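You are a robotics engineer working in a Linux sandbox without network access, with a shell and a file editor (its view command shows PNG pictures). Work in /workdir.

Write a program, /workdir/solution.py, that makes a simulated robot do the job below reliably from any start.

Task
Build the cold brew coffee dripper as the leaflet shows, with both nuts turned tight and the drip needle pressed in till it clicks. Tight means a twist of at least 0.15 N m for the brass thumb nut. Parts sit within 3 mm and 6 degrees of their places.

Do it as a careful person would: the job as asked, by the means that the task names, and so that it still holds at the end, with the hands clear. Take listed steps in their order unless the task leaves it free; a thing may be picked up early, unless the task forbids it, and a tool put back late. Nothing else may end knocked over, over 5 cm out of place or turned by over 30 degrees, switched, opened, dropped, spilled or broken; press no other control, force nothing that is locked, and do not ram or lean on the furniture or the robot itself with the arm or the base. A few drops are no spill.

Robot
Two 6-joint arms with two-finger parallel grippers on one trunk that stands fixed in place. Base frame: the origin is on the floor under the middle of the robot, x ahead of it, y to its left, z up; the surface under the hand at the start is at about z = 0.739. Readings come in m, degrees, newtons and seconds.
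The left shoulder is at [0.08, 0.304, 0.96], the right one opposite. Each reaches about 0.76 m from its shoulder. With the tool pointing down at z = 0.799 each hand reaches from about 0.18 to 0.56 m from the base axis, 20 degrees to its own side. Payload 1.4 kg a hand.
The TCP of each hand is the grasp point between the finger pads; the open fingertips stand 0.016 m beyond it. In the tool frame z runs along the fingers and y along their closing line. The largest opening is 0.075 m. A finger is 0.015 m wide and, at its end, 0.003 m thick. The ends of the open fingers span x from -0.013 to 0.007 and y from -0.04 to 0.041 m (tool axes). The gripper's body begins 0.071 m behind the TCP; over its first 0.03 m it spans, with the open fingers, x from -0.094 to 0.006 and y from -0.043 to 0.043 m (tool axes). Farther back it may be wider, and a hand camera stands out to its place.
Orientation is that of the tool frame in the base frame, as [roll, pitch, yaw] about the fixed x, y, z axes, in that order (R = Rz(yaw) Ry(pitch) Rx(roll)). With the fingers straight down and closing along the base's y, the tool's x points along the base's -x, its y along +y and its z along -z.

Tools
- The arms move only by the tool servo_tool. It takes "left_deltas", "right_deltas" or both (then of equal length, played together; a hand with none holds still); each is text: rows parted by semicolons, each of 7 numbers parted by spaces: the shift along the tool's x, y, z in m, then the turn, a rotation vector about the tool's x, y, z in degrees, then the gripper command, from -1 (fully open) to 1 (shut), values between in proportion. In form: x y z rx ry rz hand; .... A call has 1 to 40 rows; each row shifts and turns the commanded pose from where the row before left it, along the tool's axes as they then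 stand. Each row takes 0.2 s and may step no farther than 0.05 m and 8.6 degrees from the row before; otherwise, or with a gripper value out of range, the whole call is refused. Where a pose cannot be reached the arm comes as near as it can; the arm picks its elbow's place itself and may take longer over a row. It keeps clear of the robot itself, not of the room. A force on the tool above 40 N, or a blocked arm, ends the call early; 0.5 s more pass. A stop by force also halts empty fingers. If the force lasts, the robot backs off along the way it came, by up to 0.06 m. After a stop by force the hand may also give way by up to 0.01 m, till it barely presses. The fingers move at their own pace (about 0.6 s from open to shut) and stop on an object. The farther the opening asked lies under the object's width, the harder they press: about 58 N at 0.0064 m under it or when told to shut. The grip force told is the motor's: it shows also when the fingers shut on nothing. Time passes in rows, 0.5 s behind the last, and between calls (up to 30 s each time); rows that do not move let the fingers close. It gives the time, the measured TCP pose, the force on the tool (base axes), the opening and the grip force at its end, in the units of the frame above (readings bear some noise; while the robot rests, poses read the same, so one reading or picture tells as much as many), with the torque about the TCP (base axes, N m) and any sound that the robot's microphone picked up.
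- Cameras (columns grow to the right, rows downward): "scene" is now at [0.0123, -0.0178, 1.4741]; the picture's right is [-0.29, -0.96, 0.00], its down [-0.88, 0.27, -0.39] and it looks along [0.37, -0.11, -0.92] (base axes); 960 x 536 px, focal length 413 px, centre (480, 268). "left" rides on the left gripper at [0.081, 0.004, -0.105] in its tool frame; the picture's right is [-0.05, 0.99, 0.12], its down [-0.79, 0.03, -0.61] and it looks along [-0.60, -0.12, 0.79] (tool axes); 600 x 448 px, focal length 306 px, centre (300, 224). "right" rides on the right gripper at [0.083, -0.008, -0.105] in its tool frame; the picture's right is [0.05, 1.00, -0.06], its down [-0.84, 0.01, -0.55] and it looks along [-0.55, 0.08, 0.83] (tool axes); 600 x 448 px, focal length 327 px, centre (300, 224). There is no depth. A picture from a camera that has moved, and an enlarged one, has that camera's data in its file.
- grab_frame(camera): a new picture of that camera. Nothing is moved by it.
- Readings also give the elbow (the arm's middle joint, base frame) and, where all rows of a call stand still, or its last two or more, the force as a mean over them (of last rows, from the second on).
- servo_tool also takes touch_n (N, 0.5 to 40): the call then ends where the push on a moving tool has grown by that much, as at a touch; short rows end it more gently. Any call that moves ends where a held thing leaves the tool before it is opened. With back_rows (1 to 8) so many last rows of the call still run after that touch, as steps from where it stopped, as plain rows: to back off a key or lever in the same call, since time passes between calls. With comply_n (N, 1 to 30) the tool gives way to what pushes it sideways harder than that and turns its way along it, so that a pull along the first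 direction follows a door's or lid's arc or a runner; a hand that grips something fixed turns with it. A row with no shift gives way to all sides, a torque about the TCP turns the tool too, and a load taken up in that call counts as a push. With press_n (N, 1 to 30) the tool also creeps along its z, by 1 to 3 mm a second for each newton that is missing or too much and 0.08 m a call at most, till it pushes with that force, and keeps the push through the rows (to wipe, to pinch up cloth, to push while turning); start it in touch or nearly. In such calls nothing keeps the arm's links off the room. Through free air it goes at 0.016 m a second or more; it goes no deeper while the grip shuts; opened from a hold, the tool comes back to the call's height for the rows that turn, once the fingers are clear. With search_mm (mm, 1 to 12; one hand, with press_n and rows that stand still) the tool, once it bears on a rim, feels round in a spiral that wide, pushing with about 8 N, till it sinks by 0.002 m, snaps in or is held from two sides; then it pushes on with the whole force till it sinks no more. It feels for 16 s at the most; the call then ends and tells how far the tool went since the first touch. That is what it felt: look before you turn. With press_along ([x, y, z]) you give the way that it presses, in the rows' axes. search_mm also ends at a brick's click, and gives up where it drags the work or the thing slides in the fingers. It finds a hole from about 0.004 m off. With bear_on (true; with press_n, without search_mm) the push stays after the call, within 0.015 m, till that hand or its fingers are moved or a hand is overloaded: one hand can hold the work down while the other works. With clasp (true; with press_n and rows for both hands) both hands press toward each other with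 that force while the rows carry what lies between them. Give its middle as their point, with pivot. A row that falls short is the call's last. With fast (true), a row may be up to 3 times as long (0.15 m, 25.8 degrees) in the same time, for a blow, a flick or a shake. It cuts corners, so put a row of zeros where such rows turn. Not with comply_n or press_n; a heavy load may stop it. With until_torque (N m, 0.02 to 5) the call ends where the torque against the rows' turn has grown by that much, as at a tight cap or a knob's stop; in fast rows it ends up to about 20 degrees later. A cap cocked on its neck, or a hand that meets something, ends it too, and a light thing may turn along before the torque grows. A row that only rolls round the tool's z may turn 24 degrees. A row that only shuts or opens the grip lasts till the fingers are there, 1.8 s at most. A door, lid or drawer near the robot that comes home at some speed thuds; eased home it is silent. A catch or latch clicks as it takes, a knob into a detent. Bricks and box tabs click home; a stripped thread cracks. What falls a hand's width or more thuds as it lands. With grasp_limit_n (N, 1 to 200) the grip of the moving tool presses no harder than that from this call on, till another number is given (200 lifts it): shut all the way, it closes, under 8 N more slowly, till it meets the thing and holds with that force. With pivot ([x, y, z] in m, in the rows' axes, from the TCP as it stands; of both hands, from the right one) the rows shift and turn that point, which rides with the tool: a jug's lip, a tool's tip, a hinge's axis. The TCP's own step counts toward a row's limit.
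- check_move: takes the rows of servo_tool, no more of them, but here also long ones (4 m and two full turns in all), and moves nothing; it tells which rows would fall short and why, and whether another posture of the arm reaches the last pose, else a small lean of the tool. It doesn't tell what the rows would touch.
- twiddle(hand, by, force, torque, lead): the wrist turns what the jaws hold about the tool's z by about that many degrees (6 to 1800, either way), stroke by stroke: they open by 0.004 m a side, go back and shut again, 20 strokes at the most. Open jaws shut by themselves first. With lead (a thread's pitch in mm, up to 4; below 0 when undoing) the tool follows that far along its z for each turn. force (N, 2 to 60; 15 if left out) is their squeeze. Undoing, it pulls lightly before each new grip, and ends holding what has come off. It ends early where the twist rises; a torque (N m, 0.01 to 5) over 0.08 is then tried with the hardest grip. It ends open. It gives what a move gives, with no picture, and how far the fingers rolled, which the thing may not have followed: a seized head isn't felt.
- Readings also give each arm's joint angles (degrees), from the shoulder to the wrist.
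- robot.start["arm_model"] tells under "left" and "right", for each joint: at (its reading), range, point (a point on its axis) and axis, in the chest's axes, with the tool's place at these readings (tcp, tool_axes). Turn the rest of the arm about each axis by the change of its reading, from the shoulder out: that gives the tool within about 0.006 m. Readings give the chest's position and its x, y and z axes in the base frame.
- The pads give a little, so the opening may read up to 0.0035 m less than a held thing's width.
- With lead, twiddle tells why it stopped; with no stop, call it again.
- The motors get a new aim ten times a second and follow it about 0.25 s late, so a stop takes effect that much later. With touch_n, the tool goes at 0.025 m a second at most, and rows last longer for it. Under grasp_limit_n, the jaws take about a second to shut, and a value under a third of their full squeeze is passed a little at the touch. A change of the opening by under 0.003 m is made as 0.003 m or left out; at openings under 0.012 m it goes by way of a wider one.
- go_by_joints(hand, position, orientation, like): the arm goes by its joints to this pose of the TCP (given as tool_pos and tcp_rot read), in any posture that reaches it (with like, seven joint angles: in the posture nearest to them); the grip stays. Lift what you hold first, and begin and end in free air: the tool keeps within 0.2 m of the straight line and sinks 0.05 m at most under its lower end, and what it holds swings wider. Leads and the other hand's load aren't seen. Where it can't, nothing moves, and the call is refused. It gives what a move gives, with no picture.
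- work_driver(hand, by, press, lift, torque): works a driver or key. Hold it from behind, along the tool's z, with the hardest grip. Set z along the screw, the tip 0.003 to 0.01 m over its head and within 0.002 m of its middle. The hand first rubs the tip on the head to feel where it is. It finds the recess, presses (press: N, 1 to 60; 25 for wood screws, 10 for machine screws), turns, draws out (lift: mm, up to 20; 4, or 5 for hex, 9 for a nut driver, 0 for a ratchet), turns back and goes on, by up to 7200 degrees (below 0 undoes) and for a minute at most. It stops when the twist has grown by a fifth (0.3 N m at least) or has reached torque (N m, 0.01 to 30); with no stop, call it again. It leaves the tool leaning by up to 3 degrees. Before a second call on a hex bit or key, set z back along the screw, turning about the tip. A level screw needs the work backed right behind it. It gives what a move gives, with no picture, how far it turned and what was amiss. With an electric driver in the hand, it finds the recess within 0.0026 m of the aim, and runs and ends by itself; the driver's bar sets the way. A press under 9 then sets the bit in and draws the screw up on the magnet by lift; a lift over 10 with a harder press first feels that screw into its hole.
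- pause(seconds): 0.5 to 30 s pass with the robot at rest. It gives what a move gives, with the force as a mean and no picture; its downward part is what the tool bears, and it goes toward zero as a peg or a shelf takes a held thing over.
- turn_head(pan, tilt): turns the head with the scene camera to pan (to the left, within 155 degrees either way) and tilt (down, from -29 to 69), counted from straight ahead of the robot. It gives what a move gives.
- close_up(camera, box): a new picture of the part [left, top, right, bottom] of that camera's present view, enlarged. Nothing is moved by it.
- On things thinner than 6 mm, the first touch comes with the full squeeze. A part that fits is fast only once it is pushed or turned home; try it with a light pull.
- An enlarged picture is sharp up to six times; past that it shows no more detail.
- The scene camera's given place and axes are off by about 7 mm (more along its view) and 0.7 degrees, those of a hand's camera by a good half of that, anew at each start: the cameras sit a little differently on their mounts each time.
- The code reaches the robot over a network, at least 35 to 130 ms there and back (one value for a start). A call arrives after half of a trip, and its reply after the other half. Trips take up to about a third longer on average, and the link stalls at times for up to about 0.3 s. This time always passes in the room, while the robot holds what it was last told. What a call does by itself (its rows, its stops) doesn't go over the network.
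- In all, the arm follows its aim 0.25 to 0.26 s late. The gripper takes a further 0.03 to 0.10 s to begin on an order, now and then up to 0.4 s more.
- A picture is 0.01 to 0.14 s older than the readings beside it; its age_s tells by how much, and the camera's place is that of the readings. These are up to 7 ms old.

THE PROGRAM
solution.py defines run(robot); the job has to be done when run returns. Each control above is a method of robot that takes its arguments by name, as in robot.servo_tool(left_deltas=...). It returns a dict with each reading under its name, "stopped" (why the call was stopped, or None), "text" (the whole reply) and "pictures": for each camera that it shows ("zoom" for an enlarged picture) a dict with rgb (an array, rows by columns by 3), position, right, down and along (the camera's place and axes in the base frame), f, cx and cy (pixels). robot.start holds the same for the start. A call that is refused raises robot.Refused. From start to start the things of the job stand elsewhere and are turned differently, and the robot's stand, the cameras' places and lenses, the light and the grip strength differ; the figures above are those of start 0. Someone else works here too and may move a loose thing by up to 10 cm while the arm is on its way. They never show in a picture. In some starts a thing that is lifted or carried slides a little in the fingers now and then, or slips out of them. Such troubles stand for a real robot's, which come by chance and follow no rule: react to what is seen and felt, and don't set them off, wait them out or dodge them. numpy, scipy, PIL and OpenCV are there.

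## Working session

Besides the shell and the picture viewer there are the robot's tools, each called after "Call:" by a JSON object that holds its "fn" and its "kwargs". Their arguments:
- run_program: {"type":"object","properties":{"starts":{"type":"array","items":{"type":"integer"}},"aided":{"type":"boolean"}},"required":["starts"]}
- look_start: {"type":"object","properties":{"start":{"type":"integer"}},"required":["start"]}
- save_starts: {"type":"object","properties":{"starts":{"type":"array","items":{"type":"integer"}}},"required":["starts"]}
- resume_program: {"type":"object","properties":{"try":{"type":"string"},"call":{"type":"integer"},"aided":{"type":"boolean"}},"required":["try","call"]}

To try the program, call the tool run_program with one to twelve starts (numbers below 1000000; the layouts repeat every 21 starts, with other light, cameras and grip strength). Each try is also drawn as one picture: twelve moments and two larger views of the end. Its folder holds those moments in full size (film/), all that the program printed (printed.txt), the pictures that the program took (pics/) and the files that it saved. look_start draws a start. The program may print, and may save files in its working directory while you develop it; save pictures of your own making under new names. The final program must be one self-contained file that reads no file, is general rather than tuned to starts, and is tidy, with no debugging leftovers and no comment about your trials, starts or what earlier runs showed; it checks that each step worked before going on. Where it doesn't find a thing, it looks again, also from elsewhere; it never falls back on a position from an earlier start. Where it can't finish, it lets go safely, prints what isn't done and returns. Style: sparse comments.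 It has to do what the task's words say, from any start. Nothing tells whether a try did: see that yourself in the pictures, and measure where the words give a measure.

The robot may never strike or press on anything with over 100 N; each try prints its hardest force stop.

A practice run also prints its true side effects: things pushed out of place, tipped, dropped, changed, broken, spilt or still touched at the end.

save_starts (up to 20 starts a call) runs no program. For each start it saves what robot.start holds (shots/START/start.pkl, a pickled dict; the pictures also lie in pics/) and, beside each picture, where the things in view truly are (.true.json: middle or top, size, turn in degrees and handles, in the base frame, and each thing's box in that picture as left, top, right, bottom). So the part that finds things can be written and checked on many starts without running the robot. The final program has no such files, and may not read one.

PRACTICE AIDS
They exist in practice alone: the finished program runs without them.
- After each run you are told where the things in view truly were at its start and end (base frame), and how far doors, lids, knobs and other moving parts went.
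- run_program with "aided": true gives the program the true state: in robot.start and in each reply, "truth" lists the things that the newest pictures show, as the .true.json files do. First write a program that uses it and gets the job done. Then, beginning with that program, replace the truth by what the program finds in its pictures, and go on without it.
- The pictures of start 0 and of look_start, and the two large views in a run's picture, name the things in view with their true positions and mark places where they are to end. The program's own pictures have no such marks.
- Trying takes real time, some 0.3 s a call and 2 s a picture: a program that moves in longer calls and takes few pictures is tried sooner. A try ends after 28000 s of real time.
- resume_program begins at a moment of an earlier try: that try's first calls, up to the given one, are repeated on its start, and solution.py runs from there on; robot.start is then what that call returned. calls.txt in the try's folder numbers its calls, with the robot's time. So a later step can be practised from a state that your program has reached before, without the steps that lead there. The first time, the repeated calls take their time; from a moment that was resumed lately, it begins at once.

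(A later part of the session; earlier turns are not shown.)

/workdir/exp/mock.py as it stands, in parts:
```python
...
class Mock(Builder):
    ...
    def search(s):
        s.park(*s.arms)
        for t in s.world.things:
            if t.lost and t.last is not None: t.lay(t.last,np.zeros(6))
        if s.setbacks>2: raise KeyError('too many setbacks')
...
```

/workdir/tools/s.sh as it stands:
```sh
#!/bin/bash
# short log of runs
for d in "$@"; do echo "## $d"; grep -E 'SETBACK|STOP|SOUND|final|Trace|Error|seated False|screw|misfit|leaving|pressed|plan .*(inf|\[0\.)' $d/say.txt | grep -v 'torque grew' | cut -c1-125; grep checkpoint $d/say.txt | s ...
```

Call:
{"fn": "run_program", "kwargs": {"starts": [321,320,323,211], "aided": true}}

```text
start 321: the program ran to its end; ended at 1251 s after 708 calls; force stops 0; side effects: none; picture: runs/040_start321/film.png
truly, at the start (base frame, m): dripper base middle [0.502, 0.082, 0.761], turned 18.0 degrees; long post middle [0.589, 0.378, 0.836], turned -2.0 degrees; short post middle [0.586, 0.329, 0.815], turned -105.0 degrees; long post middle [0.593, 0.426, 0.836], turned 177.0 degrees; short post middle [0.582, 0.281, 0.815], turned 5.0 degrees; dripper shelf middle [0.447, -0.09, 0.763], turned -16.0 degrees; dripper shelf middle [0.435, -0.182, 0.768], turned -25.0 degrees; cork cup middle [0.271, 0.3, 0.764], turned -158.0 degrees; coffee beaker middle [0.41, 0.282, 0.792], turned 23.0 degrees; beaker funnel middle [0.196, -0.018, 0.76], turned 12.0 degrees; amber grounds glass middle [0.71, 0.478, 0.781], turned -52.0 degrees; steel filter middle [0.571, -0.125, 0.774], turned -152.0 degrees; shower dish middle [0.273, 0.444, 0.757], turned -29.0 degrees; blue water flask middle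 [0.365, 0.389, 0.788], turned 168.0 degrees; flask lid middle [0.316, 0.154, 0.756], turned 84.0 degrees; brass thumb nut middle [0.293, -0.044, 0.756], turned -75.0 degrees
truly, at the end (base frame, m): dripper base middle [0.502, 0.082, 0.761], turned 18.0 degrees; long post middle [0.429, 0.058, 0.843], turned -74.0 degrees; short post middle [0.574, 0.105, 0.958], turned -166.0 degrees; long post middle [0.574, 0.105, 0.843], turned 105.0 degrees; short post middle [0.429, 0.058, 0.958], turned -76.0 degrees; dripper shelf middle [0.501, 0.082, 0.99], turned 18.0 degrees; dripper shelf middle [0.502, 0.082, 0.906], turned 18.0 degrees; cork cup middle [0.502, 0.082, 0.777], turned -140.0 degrees; coffee beaker middle [0.502, 0.082, 0.809], turned -1.0 degrees; beaker funnel middle [0.503, 0.082, 0.858], turned 142.0 degrees; amber grounds glass middle [0.502, 0.081, 0.915], turned -94.0 degrees; steel filter middle [0.501, 0.082, 0.912], turned -131.0 degrees; shower dish middle [0.501, 0.082, 0.951], turned -44.0 degrees; blue water flask middle [0.502, 0.081, 1.013], turned 125.0 degrees; flask lid middle [0.501, 0.081, 1.055], turned 99.0 degrees; brass thumb nut middle [0.429, 0.058, 1.004], turned 31.0 degrees
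The dripper is built.

start 320: the program ran to its end; ended at 1526 s after 1076 calls; force stops 0; side effects: the hand isn't clear of ct nut0; picture: runs/040_start320/film.png
truly, at the start (base frame, m): dripper base middle [0.447, -0.061, 0.755], turned -99.0 degrees; long post middle [0.633, 0.191, 0.821], turned 95.0 degrees; short post middle [0.642, 0.149, 0.803], turned 112.0 degrees; long post middle [0.624, 0.233, 0.821], turned -165.0 degrees; short post middle [0.652, 0.107, 0.803], turned 14.0 degrees; dripper shelf middle [0.567, -0.21, 0.763], turned 162.0 degrees; dripper shelf middle [0.562, -0.324, 0.763], turned -175.0 degrees; cork cup middle [0.254, -0.321, 0.758], turned 163.0 degrees; coffee beaker middle [0.527, 0.156, 0.783], turned 31.0 degrees; beaker funnel middle [0.579, 0.013, 0.754], turned 150.0 degrees; amber grounds glass middle [0.613, -0.052, 0.773], turned 19.0 degrees; steel filter middle [0.381, 0.279, 0.767], turned -72.0 degrees; shower dish middle [0.395, 0.357, 0.752], turned 37.0 degrees; blue water flask middle [0.512, 0.285, 0.779], turned -147.0 degrees; flask lid middle [0.305, 0.119, 0.751], turned 91.0 degrees; brass thumb nut middle [0.402, -0.457, 0.751], turned -91.0 degrees
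truly, at the end (base frame, m): dripper base middle [0.447, -0.061, 0.755], turned -99.0 degrees; long post middle [0.459, 0.005, 0.828], turned 80.0 degrees; short post middle [0.436, -0.128, 0.931], turned 77.0 degrees; long post middle [0.436, -0.128, 0.828], turned 167.0 degrees; short post middle [0.459, 0.005, 0.931], turned -10.0 degrees; dripper shelf middle [0.447, -0.061, 0.959], turned -100.0 degrees; dripper shelf middle [0.448, -0.061, 0.884], turned -100.0 degrees; cork cup middle [0.447, -0.061, 0.769], turned -95.0 degrees; coffee beaker middle [0.448, -0.062, 0.798], turned 5.0 degrees; beaker funnel middle [0.448, -0.062, 0.841], turned 136.0 degrees; amber grounds glass middle [0.447, -0.062, 0.892], turned 15.0 degrees; steel filter middle [0.447, -0.062, 0.889], turned -114.0 degrees; shower dish middle [0.447, -0.061, 0.924], turned -12.0 degrees; blue water flask middle [0.512, 0.285, 0.779], turned -147.0 degrees; flask lid middle [0.305, 0.119, 0.751], turned 91.0 degrees; brass thumb nut middle [0.436, -0.128, 0.971], turned -123.0 degrees

start 323: the program ran to its end; ended at 1024 s after 636 calls; force stops 0; side effects: none; picture: runs/040_start323/film.png
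truly, at the start (base frame, m): dripper base middle [0.345, 0.289, 0.757], turned 2.0 degrees; long post middle [0.565, 0.423, 0.833], turned -98.0 degrees; short post middle [0.566, 0.373, 0.812], turned -79.0 degrees; long post middle [0.565, 0.472, 0.833], turned -8.0 degrees; short post middle [0.566, 0.324, 0.812], turned -100.0 degrees; dripper shelf middle [0.332, 0.026, 0.758], turned 5.0 degrees; dripper shelf middle [0.334, -0.084, 0.764], turned -5.0 degrees; cork cup middle [0.566, 0.238, 0.761], turned 109.0 degrees; coffee beaker middle [0.529, 0.168, 0.789], turned -148.0 degrees; beaker funnel middle [0.495, 0.586, 0.756], turned -107.0 degrees; amber grounds glass middle [0.448, 0.46, 0.777], turned 2.0 degrees; steel filter middle [0.301, 0.396, 0.77], turned -53.0 degrees; shower dish middle [0.64, 0.589, 0.753], turned -153.0 degrees; flask lid middle [0.588, 0.053, 0.752], turned 135.0 degrees; brass thumb nut middle [0.512, -0.064, 0.752], turned -74.0 degrees; brass thumb nut middle [0.495, -0.327, 0.752], turned 89.0 degrees
truly, at the end (base frame, m): dripper base middle [0.345, 0.289, 0.757], turned 2.0 degrees; long post middle [0.268, 0.286, 0.84], turned -179.0 degrees; short post middle [0.268, 0.286, 0.958], turned -92.0 degrees; long post middle [0.422, 0.292, 0.84], turned 0.0 degrees; short post middle [0.422, 0.292, 0.958], turned -92.0 degrees; dripper shelf middle [0.345, 0.289, 0.99], turned 2.0 degrees; dripper shelf middle [0.345, 0.289, 0.904], turned 2.0 degrees; cork cup middle [0.345, 0.288, 0.773], turned 23.0 degrees; coffee beaker middle [0.345, 0.288, 0.806], turned -137.0 degrees; beaker funnel middle [0.344, 0.288, 0.855], turned -128.0 degrees; amber grounds glass middle [0.345, 0.288, 0.913], turned -23.0 degrees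; steel filter middle [0.344, 0.288, 0.91], turned -106.0 degrees; shower dish middle [0.344, 0.288, 0.95], turned 177.0 degrees; blue water flask middle [0.346, 0.289, 1.013], turned 96.0 degrees; flask lid middle [0.346, 0.289, 1.056], turned 157.0 degrees; brass thumb nut middle [0.268, 0.286, 1.004], turned 135.0 degrees
The dripper is built.

start 211: the program ran to its end; ended at 1115 s after 634 calls; force stops 0; side effects: none; picture: runs/040_start211/film.png
truly, at the start (base frame, m): dripper base middle [0.463, 0.078, 0.753], turned 164.0 degrees; long post middle [0.596, 0.345, 0.829], turned -78.0 degrees; short post middle [0.612, 0.298, 0.808], turned 109.0 degrees; long post middle [0.581, 0.392, 0.829], turned 108.0 degrees; short post middle [0.628, 0.251, 0.808], turned 115.0 degrees; dripper shelf middle [0.505, -0.082, 0.76], turned -150.0 degrees; dripper shelf middle [0.519, -0.203, 0.76], turned 10.0 degrees; cork cup middle [0.269, 0.161, 0.756], turned -71.0 degrees; coffee beaker middle [0.305, 0.465, 0.785], turned -115.0 degrees; beaker funnel middle [0.712, 0.317, 0.751], turned 13.0 degrees; amber grounds glass middle [0.495, -0.337, 0.773], turned -175.0 degrees; steel filter middle [0.454, 0.473, 0.766], turned 118.0 degrees; shower dish middle [0.468, 0.352, 0.748], turned 116.0 degrees; flask lid middle [0.367, -0.221, 0.747], turned 78.0 degrees; brass thumb nut middle [0.668, -0.08, 0.747], turned -7.0 degrees; brass thumb nut middle [0.517, -0.282, 0.747], turned 118.0 degrees
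truly, at the end (base frame, m): dripper base middle [0.463, 0.078, 0.753], turned 164.0 degrees; long post middle [0.388, 0.1, 0.836], turned -109.0 degrees; short post middle [0.537, 0.056, 0.954], turned 70.0 degrees; long post middle [0.537, 0.056, 0.836], turned 72.0 degrees; short post middle [0.388, 0.1, 0.954], turned 70.0 degrees; dripper shelf middle [0.462, 0.078, 0.987], turned 164.0 degrees; dripper shelf middle [0.463, 0.078, 0.9], turned -16.0 degrees; cork cup middle [0.462, 0.078, 0.769], turned -36.0 degrees; coffee beaker middle [0.462, 0.078, 0.802], turned 167.0 degrees; beaker funnel middle [0.463, 0.078, 0.851], turned -33.0 degrees; amber grounds glass middle [0.463, 0.078, 0.91], turned -127.0 degrees; steel filter middle [0.462, 0.079, 0.907], turned 66.0 degrees; shower dish middle [0.462, 0.079, 0.947], turned 78.0 degrees; blue water flask middle [0.463, 0.078, 1.01], turned 96.0 degrees; flask lid middle [0.464, 0.077, 1.053], turned 109.0 degrees; brass thumb nut middle [0.388, 0.1, 1.001], turned -47.0 degrees
The dripper is built.
```

```bash
cd /workdir && tools/s.sh runs/040_start320 runs/040_start321 runs/040_start323 runs/040_start211 | cut -c1-260
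```

```text
## runs/040_start320
413/537/987   pressed [-1.81 2.49 0.37] [1.9 -1.5 3.6] [-0.02 0.29 0.1 2.98 -1.03 0.08]
465/610/1113 screw right lean 16 sweep 140
536/778/1742 STOP stopped in row 19 (right hand): the held thing left the tool; the commanded pose is now the measured one
543/783/1768 SETBACK Setback("the nut isn't between the fingers")
555/792/1783 screw right lean 16 sweep 140
595/868/2069 STOP stopped in row 19 (right hand): the held thing left the tool; the commanded pose is now the measured one
602/873/2093 SETBACK Setback("the nut isn't between the fingers")
615/883/2117 screw right lean 16 sweep 140
673/978/2457 SETBACK Setback("the nut doesn't get tight")
685/988/2474 screw right lean 16 sweep 140
766/1119/2956 SETBACK Setback("the nut doesn't get tight")
778/1129/2970 screw right lean 16 sweep 140
836/1234/3325 STOP stopped in row 14 (right hand): the held thing left the tool; the commanded pose is now the measured one
843/1238/3344 SETBACK Setback("the nut isn't between the fingers")
855/1248/3357 screw right lean 16 sweep 140
912/1331/3563 SETBACK Setback("the nut doesn't get tight")
924/1342/3575 screw right lean 16 sweep 140
978/1418/3777 STOP stopped in row 14 (right hand): the held thing left the tool; the commanded pose is now the measured one
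985/1423/3793 SETBACK Setback("the nut isn't between the fingers")
997/1433/3805 screw right lean 16 sweep 140
1075/1525/4074 SETBACK Setback("the nut doesn't get tight")
1075/1525/4074 == final 12 real 4074 cpu 91 {'servo_tool': 3525, 'turn_head': 2, 'pause': 24, 'grab_frame': 15, 'close_up': 2
29/62/83 == checkpoint 0 s 0.9333 table 0.7412 real 83 cpu 1
129/181/304 == checkpoint 3 s 0.9384 table 0.7416 real 304 c
443/581/1056 == checkpoint 12 s 0.9359 table 0.7421 real 105
1076/1525/4075 truth s 0.935 [0.447, -0.061, 0.755] -99 nut [73 -0.] [235.3 252.4]; dish [0 0.] [185 203.2]; filter [1 0.] [131.6 181.8]; glass [1 0.] [127.3 190.4]; funnel [1 1.] [ 93 116.6]; beaker [1 1.] [ 16 101.6]; cup [0 0.] [11.8 43.9]; shelf [-0 1.] [1
## runs/040_start321
413/595/1023 screw left lean 31 sweep 116
480/796/1738   misfit 4.16 [0.79 0.02 -0. ]
484/800/1759   misfit 3.13 [0.21 0.17 -0. ]
488/803/1779   misfit 0.273 [-0.02 0.97 -0. ]
494/807/1794   misfit 0.538 [0.02 -0.35 -0. ]
519/844/1874 screw left lean 43 sweep 72
609/1112/2864   misfit 4.06 [-1.3 3.54 -0. ]
613/1115/2878   misfit 0.675 [0.15 -0.39 -0. ]
619/1118/2891   misfit 0.807 [-0.3 1.07 -0. ]
668/1192/3036   pressed [-1.09 2.9 0.72] [5.6 -3.7 5.3] [0.02 0.27 0.05 3.07 -0.03 -0.14]
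669/1194/3043   pressed [-1.37 3.46 -0.82] [4.1 -2.5 9.2] [0.02 0.54 0.28 6.55 -0.2 0.05]
670/1195/3050   pressed [-3.34 3.35 -2.88] [-3.4 0.4 7.8] [0.02 0.81 0.51 10.02 -0.18 0.23]
671/1196/3057 SOUND heard: snap
671/1196/3057   pressed [-3.66 3.48 -4.72] [-1.4 0.5 14.7] [0.02 1.08 0.74 13.1 -0.1 0.47]
702/1241/3146   pressed [-1.86 2.15 1.4 ] [-6. 3. -3.8] [0.04 0.42 0.04 2.86 -0.18 0.01]
707/1251/3165 == final 17 real 3165 cpu 87 {'servo_tool': 2838, 'turn_head': 2, 'pause': 4, 'grab_frame': 9, 'close_up': 209,
29/66/87 == checkpoint 0 s 1.0449 table 0.7475 real 87 cpu 1
130/194/299 == checkpoint 3 s 1.0524 table 0.7471 real 299 c
675/1200/3065 == checkpoint 16 s 1.0512 table 0.7474 real 30
708/1251/3166 truth s 1.055 [0.502, 0.082, 0.761] 18 nut [72 -0.] [235.1 251.2]; lid [-1 -1.] [284.4 300.5]; flask [-0 -1.] [213.3 290 ]; dish [-1 0.] [184.8 202.8]; filter [-1 0.] [131.8 181 ]; glass [-0 -1.] [127 190.5]; funnel [ 1 -0.] [ 92.9 116.6]; beaker
## runs/040_start323
57/101/137 SETBACK Astray('the beaker is no longer where it was')
339/484/798 screw left lean 8 sweep 140
391/607/1215   misfit 6.67 [0.62 -2.04 -0. ]
395/611/1233   misfit 1.07 [-0.12 0.09 -0. ]
399/614/1249   misfit 0.457 [-0.17 0.13 -0. ]
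405/618/1260   misfit 0.372 [-0.54 -0.15 -0. ]
405/618/1261 plan nut 4.59 right [-4. 38. 107. 11. -0. -0.] lean 24 24 [0. 0. 1. 0.44 0.11 0.74]
429/672/1321 STOP stopped in row 6 (left hand): the held thing left the tool; the commanded pose is now the measured one
431/674/1322 SETBACK Stopped('stopped in row 6 (left hand): the held thing left the tool; the commanded pose is now the measu
479/740/1446 screw left lean 24 sweep 140
530/871/1926   misfit 3.86 [-1.16 5. -0. ]
534/874/1944   misfit 0.758 [-0.73 0.99 -0. ]
540/877/1956   misfit 0.703 [-0.72 1.05 -0. ]
598/968/2135   pressed [-0.73 0.48 1.03] [1.9 -0.1 8.1] [-0.04 0.37 0.1 2.59 -0.2 -0.03]
599/969/2142   pressed [-1.3 1.03 0.25] [-1.7 -1. 6.3] [-0.04 0.52 0.31 5.39 -0.33 -0.09]
600/970/2149   pressed [-2.86 1.39 -1.24] [-1.3 -1.8 13.3] [-0.04 0.68 0.52 8.1 -0.34 0.05]
601/972/2155   pressed [-4.36 1.22 -3.3 ] [1. -0.3 13.3] [-0.04 0.83 0.73 10.59 -0.3 0.19]
602/973/2162 SOUND heard: snap
602/973/2162   pressed [-5.92 1.45 -6.06] [-0.8 -0.8 16.4] [-0.04 0.98 0.94 12.94 -0.18 0.38]
635/1024/2251 == final 17 real 2251 cpu 88 {'servo_tool': 1926, 'turn_head': 2, 'pause': 8, 'grab_frame': 18, 'close_up': 189
29/65/84 == checkpoint 0 s 1.0625 table 0.7427 real 84 cpu 1
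117/176/253 == checkpoint 3 s 1.0669 table 0.7433 real 253 c
606/976/2172 == checkpoint 16 s 1.0663 table 0.7439 real 217
636/1024/2252 truth s 1.070 [0.345, 0.289, 0.757] 2 nut [-72 -0.] [235.5 251.4]; lid [ 1 -0.] [284.1 300.9]; flask [ 1 -0.] [213.1 290.7]; dish [-1 -1.] [184.1 202.8]; filter [-1 -1.] [131.8 181.3]; glass [-0 -1.] [127.1 190.7]; funnel [-1 -1.] [ 93.5 115.9]; 
## runs/040_start211
79/129/196 plan funnel inf
79/129/196 plan funnel inf
79/129/200 plan short 7.4 left [-6. 39. 106. -20. 21. 14.] lean 58 58 [0. 0. 1. 0.3 -0.07 0.74]
161/255/412   pressed [2.62 -1.5 3.18] [0.7 0.8 0.7] [-0.07 0.01 0.11 2.2 -0.57 0.14]
162/256/415   pressed [1.43 -0.76 1.64] [5.2 -1.3 2.3] [-0.07 0.22 0.29 4.67 -1.09 0.14]
190/299/491   pressed [-4.52 -3.73 0.29] [-6.7 -7.3 -1.9] [-0.07 0.26 -0.03 1.96 0.44 0.36]
336/509/878 plan nut 5.24 right [2. 48. 88. 28. -0. -0.] lean 16 16 [0. 0. 1. 0.37 -0.03 0.74]
373/584/993 screw left lean 43 sweep 84
447/773/1654   misfit 7.78 [-1.84 0.94 -0. ]
451/776/1675   misfit 0.357 [0.3 -0.86 -0. ]
457/780/1691   misfit 0.487 [-0.18 0.19 -0. ]
481/821/1757 screw left lean 24 sweep 112
540/981/2330   misfit 3.53 [-1.35 -0.69 -0. ]
544/984/2349   misfit 0.37 [-0.58 0.25 -0. ]
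550/988/2363   misfit 0.544 [-0.91 -0.8 -0. ]
597/1060/2524   pressed [0.2 0.03 1.27] [4.2 -1.5 6.2] [-0.07 0.24 0.44 3.34 0.03 -0.11]
598/1061/2531   pressed [-1.11 0.76 -0.02] [3.8 -1.2 9.8] [-0.07 0.49 0.68 7.29 -0.12 0. ]
599/1062/2537 SOUND heard: snap
599/1062/2537   pressed [-2.91 1.91 -3.43] [3.3 -2. 14.1] [-0.07 0.74 0.92 11.02 -0.26 0.12]
633/1115/2625 == final 17 real 2625 cpu 97 {'servo_tool': 2305, 'turn_head': 1, 'pause': 5, 'grab_frame': 10, 'close_up': 188
29/63/86 == checkpoint 0 s 1.0686 table 0.7402 real 86 cpu 1
114/195/303 == checkpoint 3 s 1.0729 table 0.7398 real 303 c
603/1066/2548 == checkpoint 16 s 1.0732 table 0.7383 real 25
634/1115/2626 truth s 1.080 [0.463, 0.078, 0.753] 164 nut [72 -0.] [234.3 250 ]; lid [-1 1.] [283.3 299.1]; flask [0 0.] [212 288.9]; dish [ 1 -1.] [183.3 200.9]; filter [ 1 -1.] [130.6 180.6]; glass [0 0.] [126.9 189.8]; funnel [0 0.] [ 92.6 115.7]; beaker [1
```

```bash
cd /workdir && awk -F/ '$1>=443 && $1<=680' runs/040_start320/say.txt | grep -v 'sight#' | cut -c1-150 | sed -E 's/; dish.*//' | head -190
```

```text
443/581/1056   seated True [0.25 0.01 -0.03] 0.113
443/581/1056 == checkpoint 12 s 0.9359 table 0.7421 real 1056 cpu 57 {'servo_tool': 838, 'turn_head': 2, 'pause': 1, 'grab_frame': 9, 'close_up': 147}
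443/581/1056    truth s 0.935 [0.447, -0.061, 0.755] -99 dish [ 1. -1.] [185.  203.2] t0; filter [1. 0.] [131.6 181.8] t0; glass [1. 0.] [127.3 190.4]
443/581/1057 plan nut 1.67 right [-25. 34. 114. 17. -0. -0.] lean 16 16 home
448/591/1066    settle [0.22 -0.53 0.91] 0.251 [0. 0. 0. 0. 0. 0.]
449/592/1068  gap 21.7 22.8 [-0.74 -0.24 -0.64]
457/602/1090   lined up [-1.42 2.18 4.79] 0.292
460/605/1097   lined up [-0.49 0.41 8.32] 0.262
461/607/1103   down -1.5 [0.44 0.26 -0.19] [-3.9 -1.7 -1.2]
465/610/1113   seated True [-0.08 -0.18 0.11] 0.0134
465/610/1113 screw right lean 16 sweep 140
468/614/1119   seated True [-0.06 -0.25 0.37] 0.0152
468/614/1119    truth s 0.935 [0.447, -0.061, 0.755] -99 nut [73. -0.] [241.7 257.8] t0
469/617/1121    settle [0.38 0.43 1.17] 0.145 [0. 0. 0. 0. 0. 0.]
470/620/1137   stroke 6.37 [0.08 0.02 0.1 ] 22.3 9.1 [-0.01 0.02 0.13]
472/627/1162   stroke 5.99 [0.05 0.02 0.1 ] 22.6 12.3 [0.04 -0.6 -1.14]
474/634/1182   stroke 5.6 [0.01 -0.03 0.07] 22.6 16.1 [0.34 -0.96 -0.09]
476/641/1206   stroke 5.21 [0.04 0.03 0.1 ] 22.6 16.4 [0. -0.71 -0.4 ]
478/648/1231   stroke 4.82 [0.03 -0.02 0.13] 22 13.2 [0.18 -0.35 -0.3 ]
480/655/1258   stroke 4.43 [0.12 -0.02 0.06] 22 16.4 [0.12 -0.09 -1.33]
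482/662/1279   stroke 4.04 [0.09 -0.05 0.08] 22.6 17 [0.09 0.16 -1.81]
484/669/1300   stroke 3.65 [0.09 -0.03 0.1 ] 22.6 16.3 [0.16 -0.4 -1.37]
486/676/1322   stroke 3.26 [0.14 -0.02 0.08] 22.3 15.5 [-0.43 -0.27 -1.63]
488/684/1347   stroke 2.87 [0.05 -0.01 0.12] 22 9.1 [0.01 -1.29 -0.07]
491/688/1353   seated True [0.24 -0.41 -2.58] 0.0562
491/688/1353    truth s 0.935 [0.447, -0.061, 0.755] -99 nut [72.  1.] [238.5 254.5] t0
492/693/1372   stroke 3.42 [0.08 -0.03 0.08] 22.3 15.9 [-0.13 -0.7 -0.82]
494/700/1394   stroke 3.03 [0.05 0. 0.07] 22.6 15.8 [0.26 -1.06 -1.17]
496/707/1415   stroke 2.64 [0.15 0.03 0.08] 22.6 15.9 [-0.15 0.18 -1.3 ]
499/711/1425   seated True [0.19 -0.56 -3.39] 0.0418
499/711/1425    truth s 0.935 [0.447, -0.061, 0.755] -99 nut [72.  1.] [237.4 253.5] t0
500/715/1446   stroke 2.61 [0.09 0.01 0.07] 22 8.5 [-0.46 0.22 -1.47]
503/720/1457   seated True [0.18 -0.57 -3.68] 0.0478
503/720/1457    truth s 0.935 [0.447, -0.061, 0.755] -99 nut [73. -0.] [236.4 252.4] t0
504/724/1483   stroke 2.32 [0.03 0.02 0.04] 22.3 15.6 [-1.19 -0.49 -0.52]
506/731/1510   stroke 1.93 [0.08 -0.01 0.1 ] 22.6 16.5 [-0.18 0.12 -1.27]
508/740/1538 STOP stopped in row 9 (right hand): the torque grew by the amount asked; the commanded pose is now the measured one
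512/743/1557   tighten -0.0791 [-0.01 0.08 0.14] -138
513/744/1562   tighten -0.0548 [0.05 0.1 0.18] -140
514/745/1568   tighten 0.0457 [0.01 0.05 0.18] -140
515/746/1574   tighten 0.0809 [0.01 -0.04 0.25] -141
516/747/1580   tighten 0.0774 [0.04 -0.05 0.28] -143
517/748/1586   tighten 0.091 [0.01 0.08 0.29] -144
518/749/1591   tighten 0.105 [0.04 -0.04 0.25] -145
519/750/1598   tighten 0.101 [0.04 -0.07 0.33] -146
520/751/1604   tighten 0.108 [0.03 -0.03 0.34] -147
521/752/1610   tighten 0.132 [-0.01 0.1 0.37] -148
522/753/1617   tighten 0.174 [-0.04 0. 0.32] -149
523/754/1623   tighten 0.149 [-0.02 0.1 0.35] -150
524/755/1629   tighten 0.154 [-0.01 0.01 0.42] -152
525/756/1635   tighten 0.173 [-0.02 0.01 0.36] -153
526/757/1642   tighten 0.179 [0.01 0.03 0.43] -154
527/758/1648   tighten 0.235 [-0.04 0.07 0.45] -155
528/759/1656   tighten 0.265 [0.02 0.06 0.48] -156
529/760/1663   tighten 0.242 [0.03 0.04 0.46] -157
530/761/1671   tighten 0.219 [0.03 0. 0.45] -158
533/764/1688   seated True [0.17 -0.54 -4.51] 0.0548
533/764/1688    truth s 0.935 [0.447, -0.061, 0.755] -99 nut [73. -0.] [235.3 252.4] t0
534/767/1690    settle [0.76 0.05 -1.3 ] 1.05 [0. 0. 0. 0. 0. 0.]
535/768/1691    settle [-0.81 -0.76 -0.11] 0.431 [0.07 0.04 -0.4 0.61 -0.02 0.82]
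536/778/1742 STOP stopped in row 19 (right hand): the held thing left the tool; the commanded pose is now the measured one
543/783/1768   seated True [-0.02 -0.21 -5.4 ] 0.0535
543/783/1768 SETBACK Setback("the nut isn't between the fingers")
555/792/1782 review base 1.16 0.587
555/792/1782 review nut 1.22 1
555/792/1782 review flask 0.999 1
555/792/1782 review needle 0.88 1
555/792/1782 review lid 1.15 1
555/792/1783 review rack 1.18 0.94
555/792/1783 review rest 0.78 0.96
555/792/1783 screw right lean 16 sweep 140
558/799/1791   seated True [-0.01 -0.13 -5.4 ] 0.0773
558/799/1791    truth s 0.935 [0.447, -0.061, 0.755] -99 nut [73. -0.] [235.3 252.4] t0
559/802/1793    settle [-0.39 -0.06 -0.35] 0.206 [0. 0. 0. 0. 0. 0.]
560/810/1834   stroke 0.597 [0.07 -0.07 0.17] 22 9.5 [-0.8 0.85 -0.1 ]
562/817/1856 STOP stopped in row 7 (right hand): the torque grew by the amount asked; the commanded pose is now the measured one
566/821/1875   tighten -0.14 [0.05 0.07 0.11] -117
567/822/1879   tighten -0.119 [0.03 0.07 0.13] -118
568/823/1884   tighten -0.0662 [0.02 0.05 0.16] -119
569/824/1889   tighten -0.0377 [0.01 0.05 0.26] -120
570/825/1895   tighten -0.00186 [0.04 0.05 0.26] -121
571/826/1900   tighten 0.0616 [0.03 0.05 0.31] -122
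572/827/1905   tighten 0.0853 [0.01 0.05 0.32] -123
573/828/1911   tighten 0.117 [0.02 0.05 0.38] -124
574/828/1917   tighten 0.079 [0.08 -0.09 0.34] -125
575/830/1923   tighten 0.099 [-0.01 0.04 0.38] -126
576/830/1929   tighten 0.0748 [0.02 0.07 0.32] -128
577/831/1935   tighten 0.104 [0.02 -0.01 0.3 ] -129
578/832/1941   tighten 0.077 [0. 0.07 0.32] -130
579/833/1948   tighten 0.103 [0.01 0. 0.27] -131
580/834/1953   tighten 0.021 [-0.02 0.07 0.29] -133
583/838/1965   seated True [0.08 -0.09 -5.49] 0.0888
583/838/1965    truth s 0.935 [0.447, -0.061, 0.755] -99 nut [72.  1.] [235.3 252.4] t0
584/840/1967    settle [0.87 0.56 -1.06] 0.86 [0. 0. 0. 0. 0. 0.]
585/847/2001 STOP stopped in row 16 (right hand): the torque grew by the amount asked; the commanded pose is now the measured on
589/850/2018   tighten -0.306 [0.06 -0.03 0.1 ] 164
592/854/2027   seated True [0.08 -0.11 -5.38] 0.0902
592/854/2027    truth s 0.935 [0.447, -0.061, 0.755] -99 nut [72.  1.] [235.3 252.4] t0
593/857/2029    settle [-0.08 0.35 -1.69] 2.02 [0. 0. 0. 0. 0. 0.]
594/859/2030    settle [-0.34 -0.42 -0.16] 0.733 [-0.08 0.26 -0.81 1.01 0.22 1.5 ]
595/868/2069 STOP stopped in row 19 (right hand): the held thing left the tool; the commanded pose is now the measured one
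602/873/2093   seated True [-0.55 -0.06 -5.39] 3.82
602/873/2093 SETBACK Setback("the nut isn't between the fingers")
614/883/2114 review base 1.14 0.613
614/883/2114 review nut 1.17 1
614/883/2114 review flask 1 1
614/883/2114 review needle 0.884 1
614/883/2114 review lid 1.15 1
614/883/2114 review rack 1.18 0.94
614/883/2115 review rest 0.702 0.987
615/883/2116    truth s 0.935 [0.447, -0.061, 0.755] -99 nut [72.  1.] [235.3 252.4] t0
615/883/2116   sway [0.22 -0.23 -0.59 -0.23 -0.1 -0.42] [-0.51 -0.59 -0.88 0.87 -0.26 -0.02]
615/883/2117 screw right lean 16 sweep 140
618/891/2125   seated True [-4.47 1.63 -5.72] 0.107
618/891/2125    truth s 0.935 [0.447, -0.061, 0.755] -99 nut [72.  1.] [235.3 252.4] t0
619/894/2127    settle [0.25 0.55 -0.66] 0.271 [0. 0. 0. 0. 0. 0.]
620/902/2166   stroke 0.284 [0.1 -0.06 0.14] 22 9.8 [-0.27 0. -0.78]
622/909/2189 STOP stopped in row 8 (right hand): the torque grew by the amount asked; the commanded pose is now the measured one
626/912/2208   tighten -0.389 [0.01 0.09 0.12] -120
629/915/2217   seated True [-0.66 2.42 -5.55] 0.29
629/915/2217    truth s 0.935 [0.447, -0.061, 0.755] -99 nut [73. -0.] [235.3 252.4] t0
630/918/2220    settle [0.38 -0.53 -0.99] 2.39 [0. 0. 0. 0. 0. 0.]
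631/925/2252 STOP stopped in row 16 (right hand): the torque grew by the amount asked; the commanded pose is now the measured on
635/928/2271   tighten -0.241 [0.05 -0.06 0.09] 165
638/933/2282   seated True [-0.35 2.33 -5.45] 0.339
638/933/2282    truth s 0.935 [0.447, -0.061, 0.755] -99 nut [73. -0.] [235.3 252.4] t0
639/935/2284    settle [1.04 -0.41 -1.8 ] 1.7 [0. 0. 0. 0. 0. 0.]
640/937/2285    settle [-0.79 -0.06 -0.59] 0.164 [-0.01 -0.11 -0.25 0.57 0.31 1.38]
641/940/2301 STOP stopped in row 7 (right hand): the torque grew by the amount asked; the commanded pose is now the measured one
645/944/2316   tighten -0.0951 [0.03 0.05 0.08] -118
646/945/2320   tighten -0.0465 [0.07 0.07 0.14] -119
647/946/2326   tighten -0.063 [0.03 0.08 0.19] -121
648/947/2331   tighten -0.0138 [0.08 0.08 0.26] -122
649/948/2337   tighten 0.046 [0.02 0.04 0.27] -122
650/949/2343   tighten 0.0685 [0.04 0.08 0.33] -124
651/950/2349   tighten 0.125 [0.01 0.08 0.33] -124
652/950/2355   tighten 0.0572 [-0.03 0.08 0.34] -126
653/952/2362   tighten 0.0915 [0.01 -0.01 0.37] -127
654/952/2368   tighten 0.12 [0.05 -0.06 0.31] -128
655/953/2374   tighten 0.0654 [-0.02 0.04 0.36] -130
656/954/2381   tighten 0.0575 [0.01 0.1 0.3 ] -131
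657/955/2388   tighten 0.0691 [0.02 0.06 0.35] -132
660/959/2401   seated True [-0.21 2.29 -5.56] 0.444
660/959/2401    truth s 0.935 [0.447, -0.061, 0.755] -99 nut [72.  1.] [235.3 252.4] t0
661/961/2403    settle [-0.33 0.36 -1.92] 1.01 [0. 0. 0. 0. 0. 0.]
662/963/2405    settle [0.13 -0.23 0.06] 0.307 [-0.06 0.13 -0.55 0.58 0.11 0.91]
663/968/2427 STOP stopped in row 12 (right hand): the torque grew by the amount asked; the commanded pose is now the measured on
667/972/2442   tighten -0.351 [0.07 0. 0.11] -162
673/978/2457   seated True [-0.13 0.85 -5.64] 0.453
673/978/2457 SETBACK Setback("the nut doesn't get tight")
```

```bash
cd /workdir && cat > exp/tser.py <<'E'
import sys,re,glob
for f in sorted(glob.glob('runs/03[3-9]*/say.txt')+glob.glob('runs/0[4-9]*/say.txt')) if len(sys.argv)<2 else [a+'/say.txt' for a in sys.argv[1:]]:
    cur=[];head='';fr=[]
    def flush():
        global cur
        if cur: print(f.split('/')[1],head,'fr %.2f'%(sum(fr)/max(len(fr),1)),'n',len(cur),'yaw',cur[0][2],cur[-1][2],'\n   tw',' '.join('%3.0f'%(100*c[0]) for c in cur),'\n   tz',' '.join('%3.0f'%(100*c[1]) for c in cur))
        cur=[]
    for l in open(f):
        m=re.search(r'tighten (\S+) \[(.*)\] (\S+)',l)
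        if m: cur.append((float(m[1]),float(m[2].split()[2]),m[3]));continue
        flush()
        m=re.search(r'screw (.*)',l)
        if m: head=m[1];fr=[]
        m=re.search(r'stroke \S+ \[(.*?)\]',l)
        if m: fr.append(float(m[1].split()[2]))
    flush()
E
python exp/tser.py | cut -c1-120 | head -120
```

```text
033_start220 left lean 24 sweep 112 fr 0.09 n 17 yaw 130 110 
   tw   4   1  11  10  18  20   8  15  10   9  11  19  10  16  16  18   8 
   tz   8  15  15  19  22  26  17  17  15  20  15  16  18  17  16  20  19
033_start220 left lean 24 sweep 112 fr 0.09 n 5 yaw -168 -171 
   tw   5  10  17  19  30 
   tz  15  19  23  26  31
033_start220 left lean 24 sweep 124 fr 0.08 n 11 yaw 145 134 
   tw  11  19  19  24  26  23  25  27  25  27  35 
   tz  16  23  24  27  25  31  36  35  34  40  38
033_start226 right lean 31 sweep 104 fr 0.09 n 6 yaw 166 161 
   tw  14  16  20  28  25  29 
   tz  24  28  27  30  36  38
033_start226 left lean 16 sweep 132 fr 0.08 n 6 yaw 134 129 
   tw   7  13  18  20  23  28 
   tz  13  21  27  32  30  33
034_start223 right lean 8 sweep 188 fr 0.08 n 15 yaw -137 -153 
   tw   6   3   2   3   7  16  20  20  21  23  22  19  19  17  12 
   tz   8  11  10  14  17  21  29  28  29  31  29  25  24  26  22
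034_start223 right lean 8 sweep 188 fr 0.09 n 16 yaw -139 -156 
   tw   4   5   3  10  14  22  21  23  27  26  27  22  19  20  22  15 
   tz   6   9  12  17  25  25  31  29  31  30  29  28  25  23  23  16
034_start223 right lean 8 sweep 188 fr 0.10 n 7 yaw -64.5 -70.6 
   tw  10  11  15  16  21  26  29 
   tz  13  17  18  25  31  33  35
034_start223 left lean 24 sweep 132 fr 0.09 n 7 yaw 80.3 73.6 
   tw  14  18  19  21  20  22  28 
   tz  17  24  24  26  28  28  33
034_start224 left lean 8 sweep 180 fr 0.00 n 8 yaw -166 -173 
   tw   5  10  11  12  17  26  27  29 
   tz  10  17  15  18  24  31  29  34
034_start224 left lean 8 sweep 188 fr 0.09 n 6 yaw 138 133 
   tw  22  23  22  22  25  29 
   tz  23  25  31  29  31  33
034_start229 left lean 24 sweep 132 fr 0.09 n 12 yaw 160 147 
   tw  12  18  13  20  19  26  24  27  26  25  25  32 
   tz  17  23  23  24  25  25  32  31  35  36  33  37
034_start229 left lean 16 sweep 140 fr 0.09 n 6 yaw 131 126 
   tw  11  19  20  23  21  30 
   tz  14  21  25  28  30  28
038_start319 right lean 16 sweep 156 fr 0.10 n 14 yaw -100 -115 
   tw   6  -2   6   2   5   8  13  16  18  16  19  16  15   8 
   tz   7   5   6  11  15  11  16  17  22  23  25  17  15  16
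038_start319 right lean 16 sweep 156 fr 0.10 n 5 yaw -134 -138 
   tw   6  14  18  25  29 
   tz  13  18  22  25  30
038_start319 right lean 31 sweep 100 fr 0.09 n 4 yaw -156 -158 
   tw  10  17  20  30 
   tz  19  24  27  34
038_start323 left lean 8 sweep 140 fr 0.09 n 11 yaw 167 156 
   tw   6   7  12  15  16  20  21  20  25  27  31 
   tz  11   9  11  14  21  25  30  31  33  36  37
038_start323 left lean 16 sweep 132 fr 0.10 n 5 yaw -144 -148 
   tw  14  19  23  26  31 
   tz  18  29  28  30  34
040_start211 left lean 43 sweep 84 fr 0.10 n 10 yaw 141 132 
   tw  10  20  22  26  24  21  20  20  24  31 
   tz  17  24  26  28  31  31  35  41  38  38
040_start211 left lean 24 sweep 112 fr 0.09 n 7 yaw 170 164 
   tw   8  14  18  24  23  24  30 
   tz  15  16  29  29  30  32  34
040_start320 right lean 16 sweep 140 fr 0.09 n 19 yaw -138 -158 
   tw  -8  -5   5   8   8   9  10  10  11  13  17  15  15  17  18  24  26  24  22 
   tz  14  18  18  25  28  29  25  33  34  37  32  35  42  36  43  45  48  46  45
040_start320 right lean 16 sweep 140 fr 0.17 n 15 yaw -117 -133 
   tw -14 -12  -7  -4  -0   6   9  12   8  10   7  10   8  10   2 
   tz  11  13  16  26  26  31  32  38  34  38  32  30  32  27  29
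040_start320 right lean 16 sweep 140 fr 0.17 n 1 yaw 164 164 
   tw -31 
   tz  10
040_start320 right lean 16 sweep 140 fr 0.14 n 1 yaw -120 -120 
   tw -39 
   tz  12
040_start320 right lean 16 sweep 140 fr 0.14 n 1 yaw 165 165 
   tw -24 
   tz   9
040_start320 right lean 16 sweep 140 fr 0.14 n 13 yaw -118 -132 
   tw -10  -5  -6  -1   5   7  12   6   9  12   7   6   7 
   tz   8  14  19  26  27  33  33  34  37  31  36  30  35
040_start320 right lean 16 sweep 140 fr 0.14 n 1 yaw -162 -162 
   tw -35 
   tz  11
040_start320 right lean 16 sweep 140 fr 0.12 n 13 yaw -119 -132 
   tw -19 -14 -10  -4  -1   7   6   7  11   4   8   6   6 
   tz   6  11  12  12  25  29  35  33  30  34  34  31  30
040_start320 right lean 16 sweep 140 fr 0.12 n 12 yaw -120 -133 
   tw  -9  -6  -8  -1   1   7   9   9   8  10   9   5 
   tz  13  13  15  20  21  31  35  34  34  34  29  27
040_start320 right lean 16 sweep 140 fr 0.13 n 1 yaw -122 -122 
   tw -28 
   tz   9
040_start320 right lean 16 sweep 140 fr 0.14 n 10 yaw -124 -134 
   tw -21 -14 -13  -7  -7  -2   2   1   0  -1 
   tz  11  13  18  19  24  29  28  32  33  26
040_start320 right lean 16 sweep 140 fr 0.09 n 11 yaw -91.6 -103 
   tw -16  -8  -5  -1   3   4   8   4   3   3  -2 
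   tz  10  10  17  21  28  27  28  31  28  26  23
040_start320 right lean 16 sweep 140 fr 0.07 n 1 yaw -93.6 -93.6 
   tw -38 
   tz   7
040_start320 right lean 16 sweep 140 fr 0.07 n 9 yaw 161 152 
   tw -18 -14 -10  -6  -3  -2  -4  -4 -10 
   tz   9  13  19  21  27  32  28  30  25
040_start320 right lean 16 sweep 140 fr 0.00 n 1 yaw -96 -96 
   tw -30 
   tz  11
040_start320 right lean 16 sweep 140 fr 0.12 n 12 yaw -92.5 -105 
   tw  -4  -0   5   7   9  16  12  15  10  12   3   4 
   tz   4  14  15  22  27  26  34  30  27  22  23  24
040_start320 right lean 16 sweep 140 fr 0.12 n 1 yaw -93.1 -93.1 
   tw -31 
   tz   6
040_start320 right lean 16 sweep 140 fr 0.12 n 1 yaw -92 -92 
   tw -46 
   tz   8
040_start320 right lean 16 sweep 140 fr 0.00 n 10 yaw -93.6 -104 
   tw -12 -12 -13  -9  -1   0   4  -2   5  -3 
   tz   8   8  12  16  26  28  29  29  30  29
040_start320 right lean 16 sweep 140 fr 0.00 n 12 yaw -93.2 -106 
   tw -15 -11  -4  -2   1   9   8   8   6   5   7   1 
   tz  14  14  21  29  21  31  31  31  28  28  32  28
```

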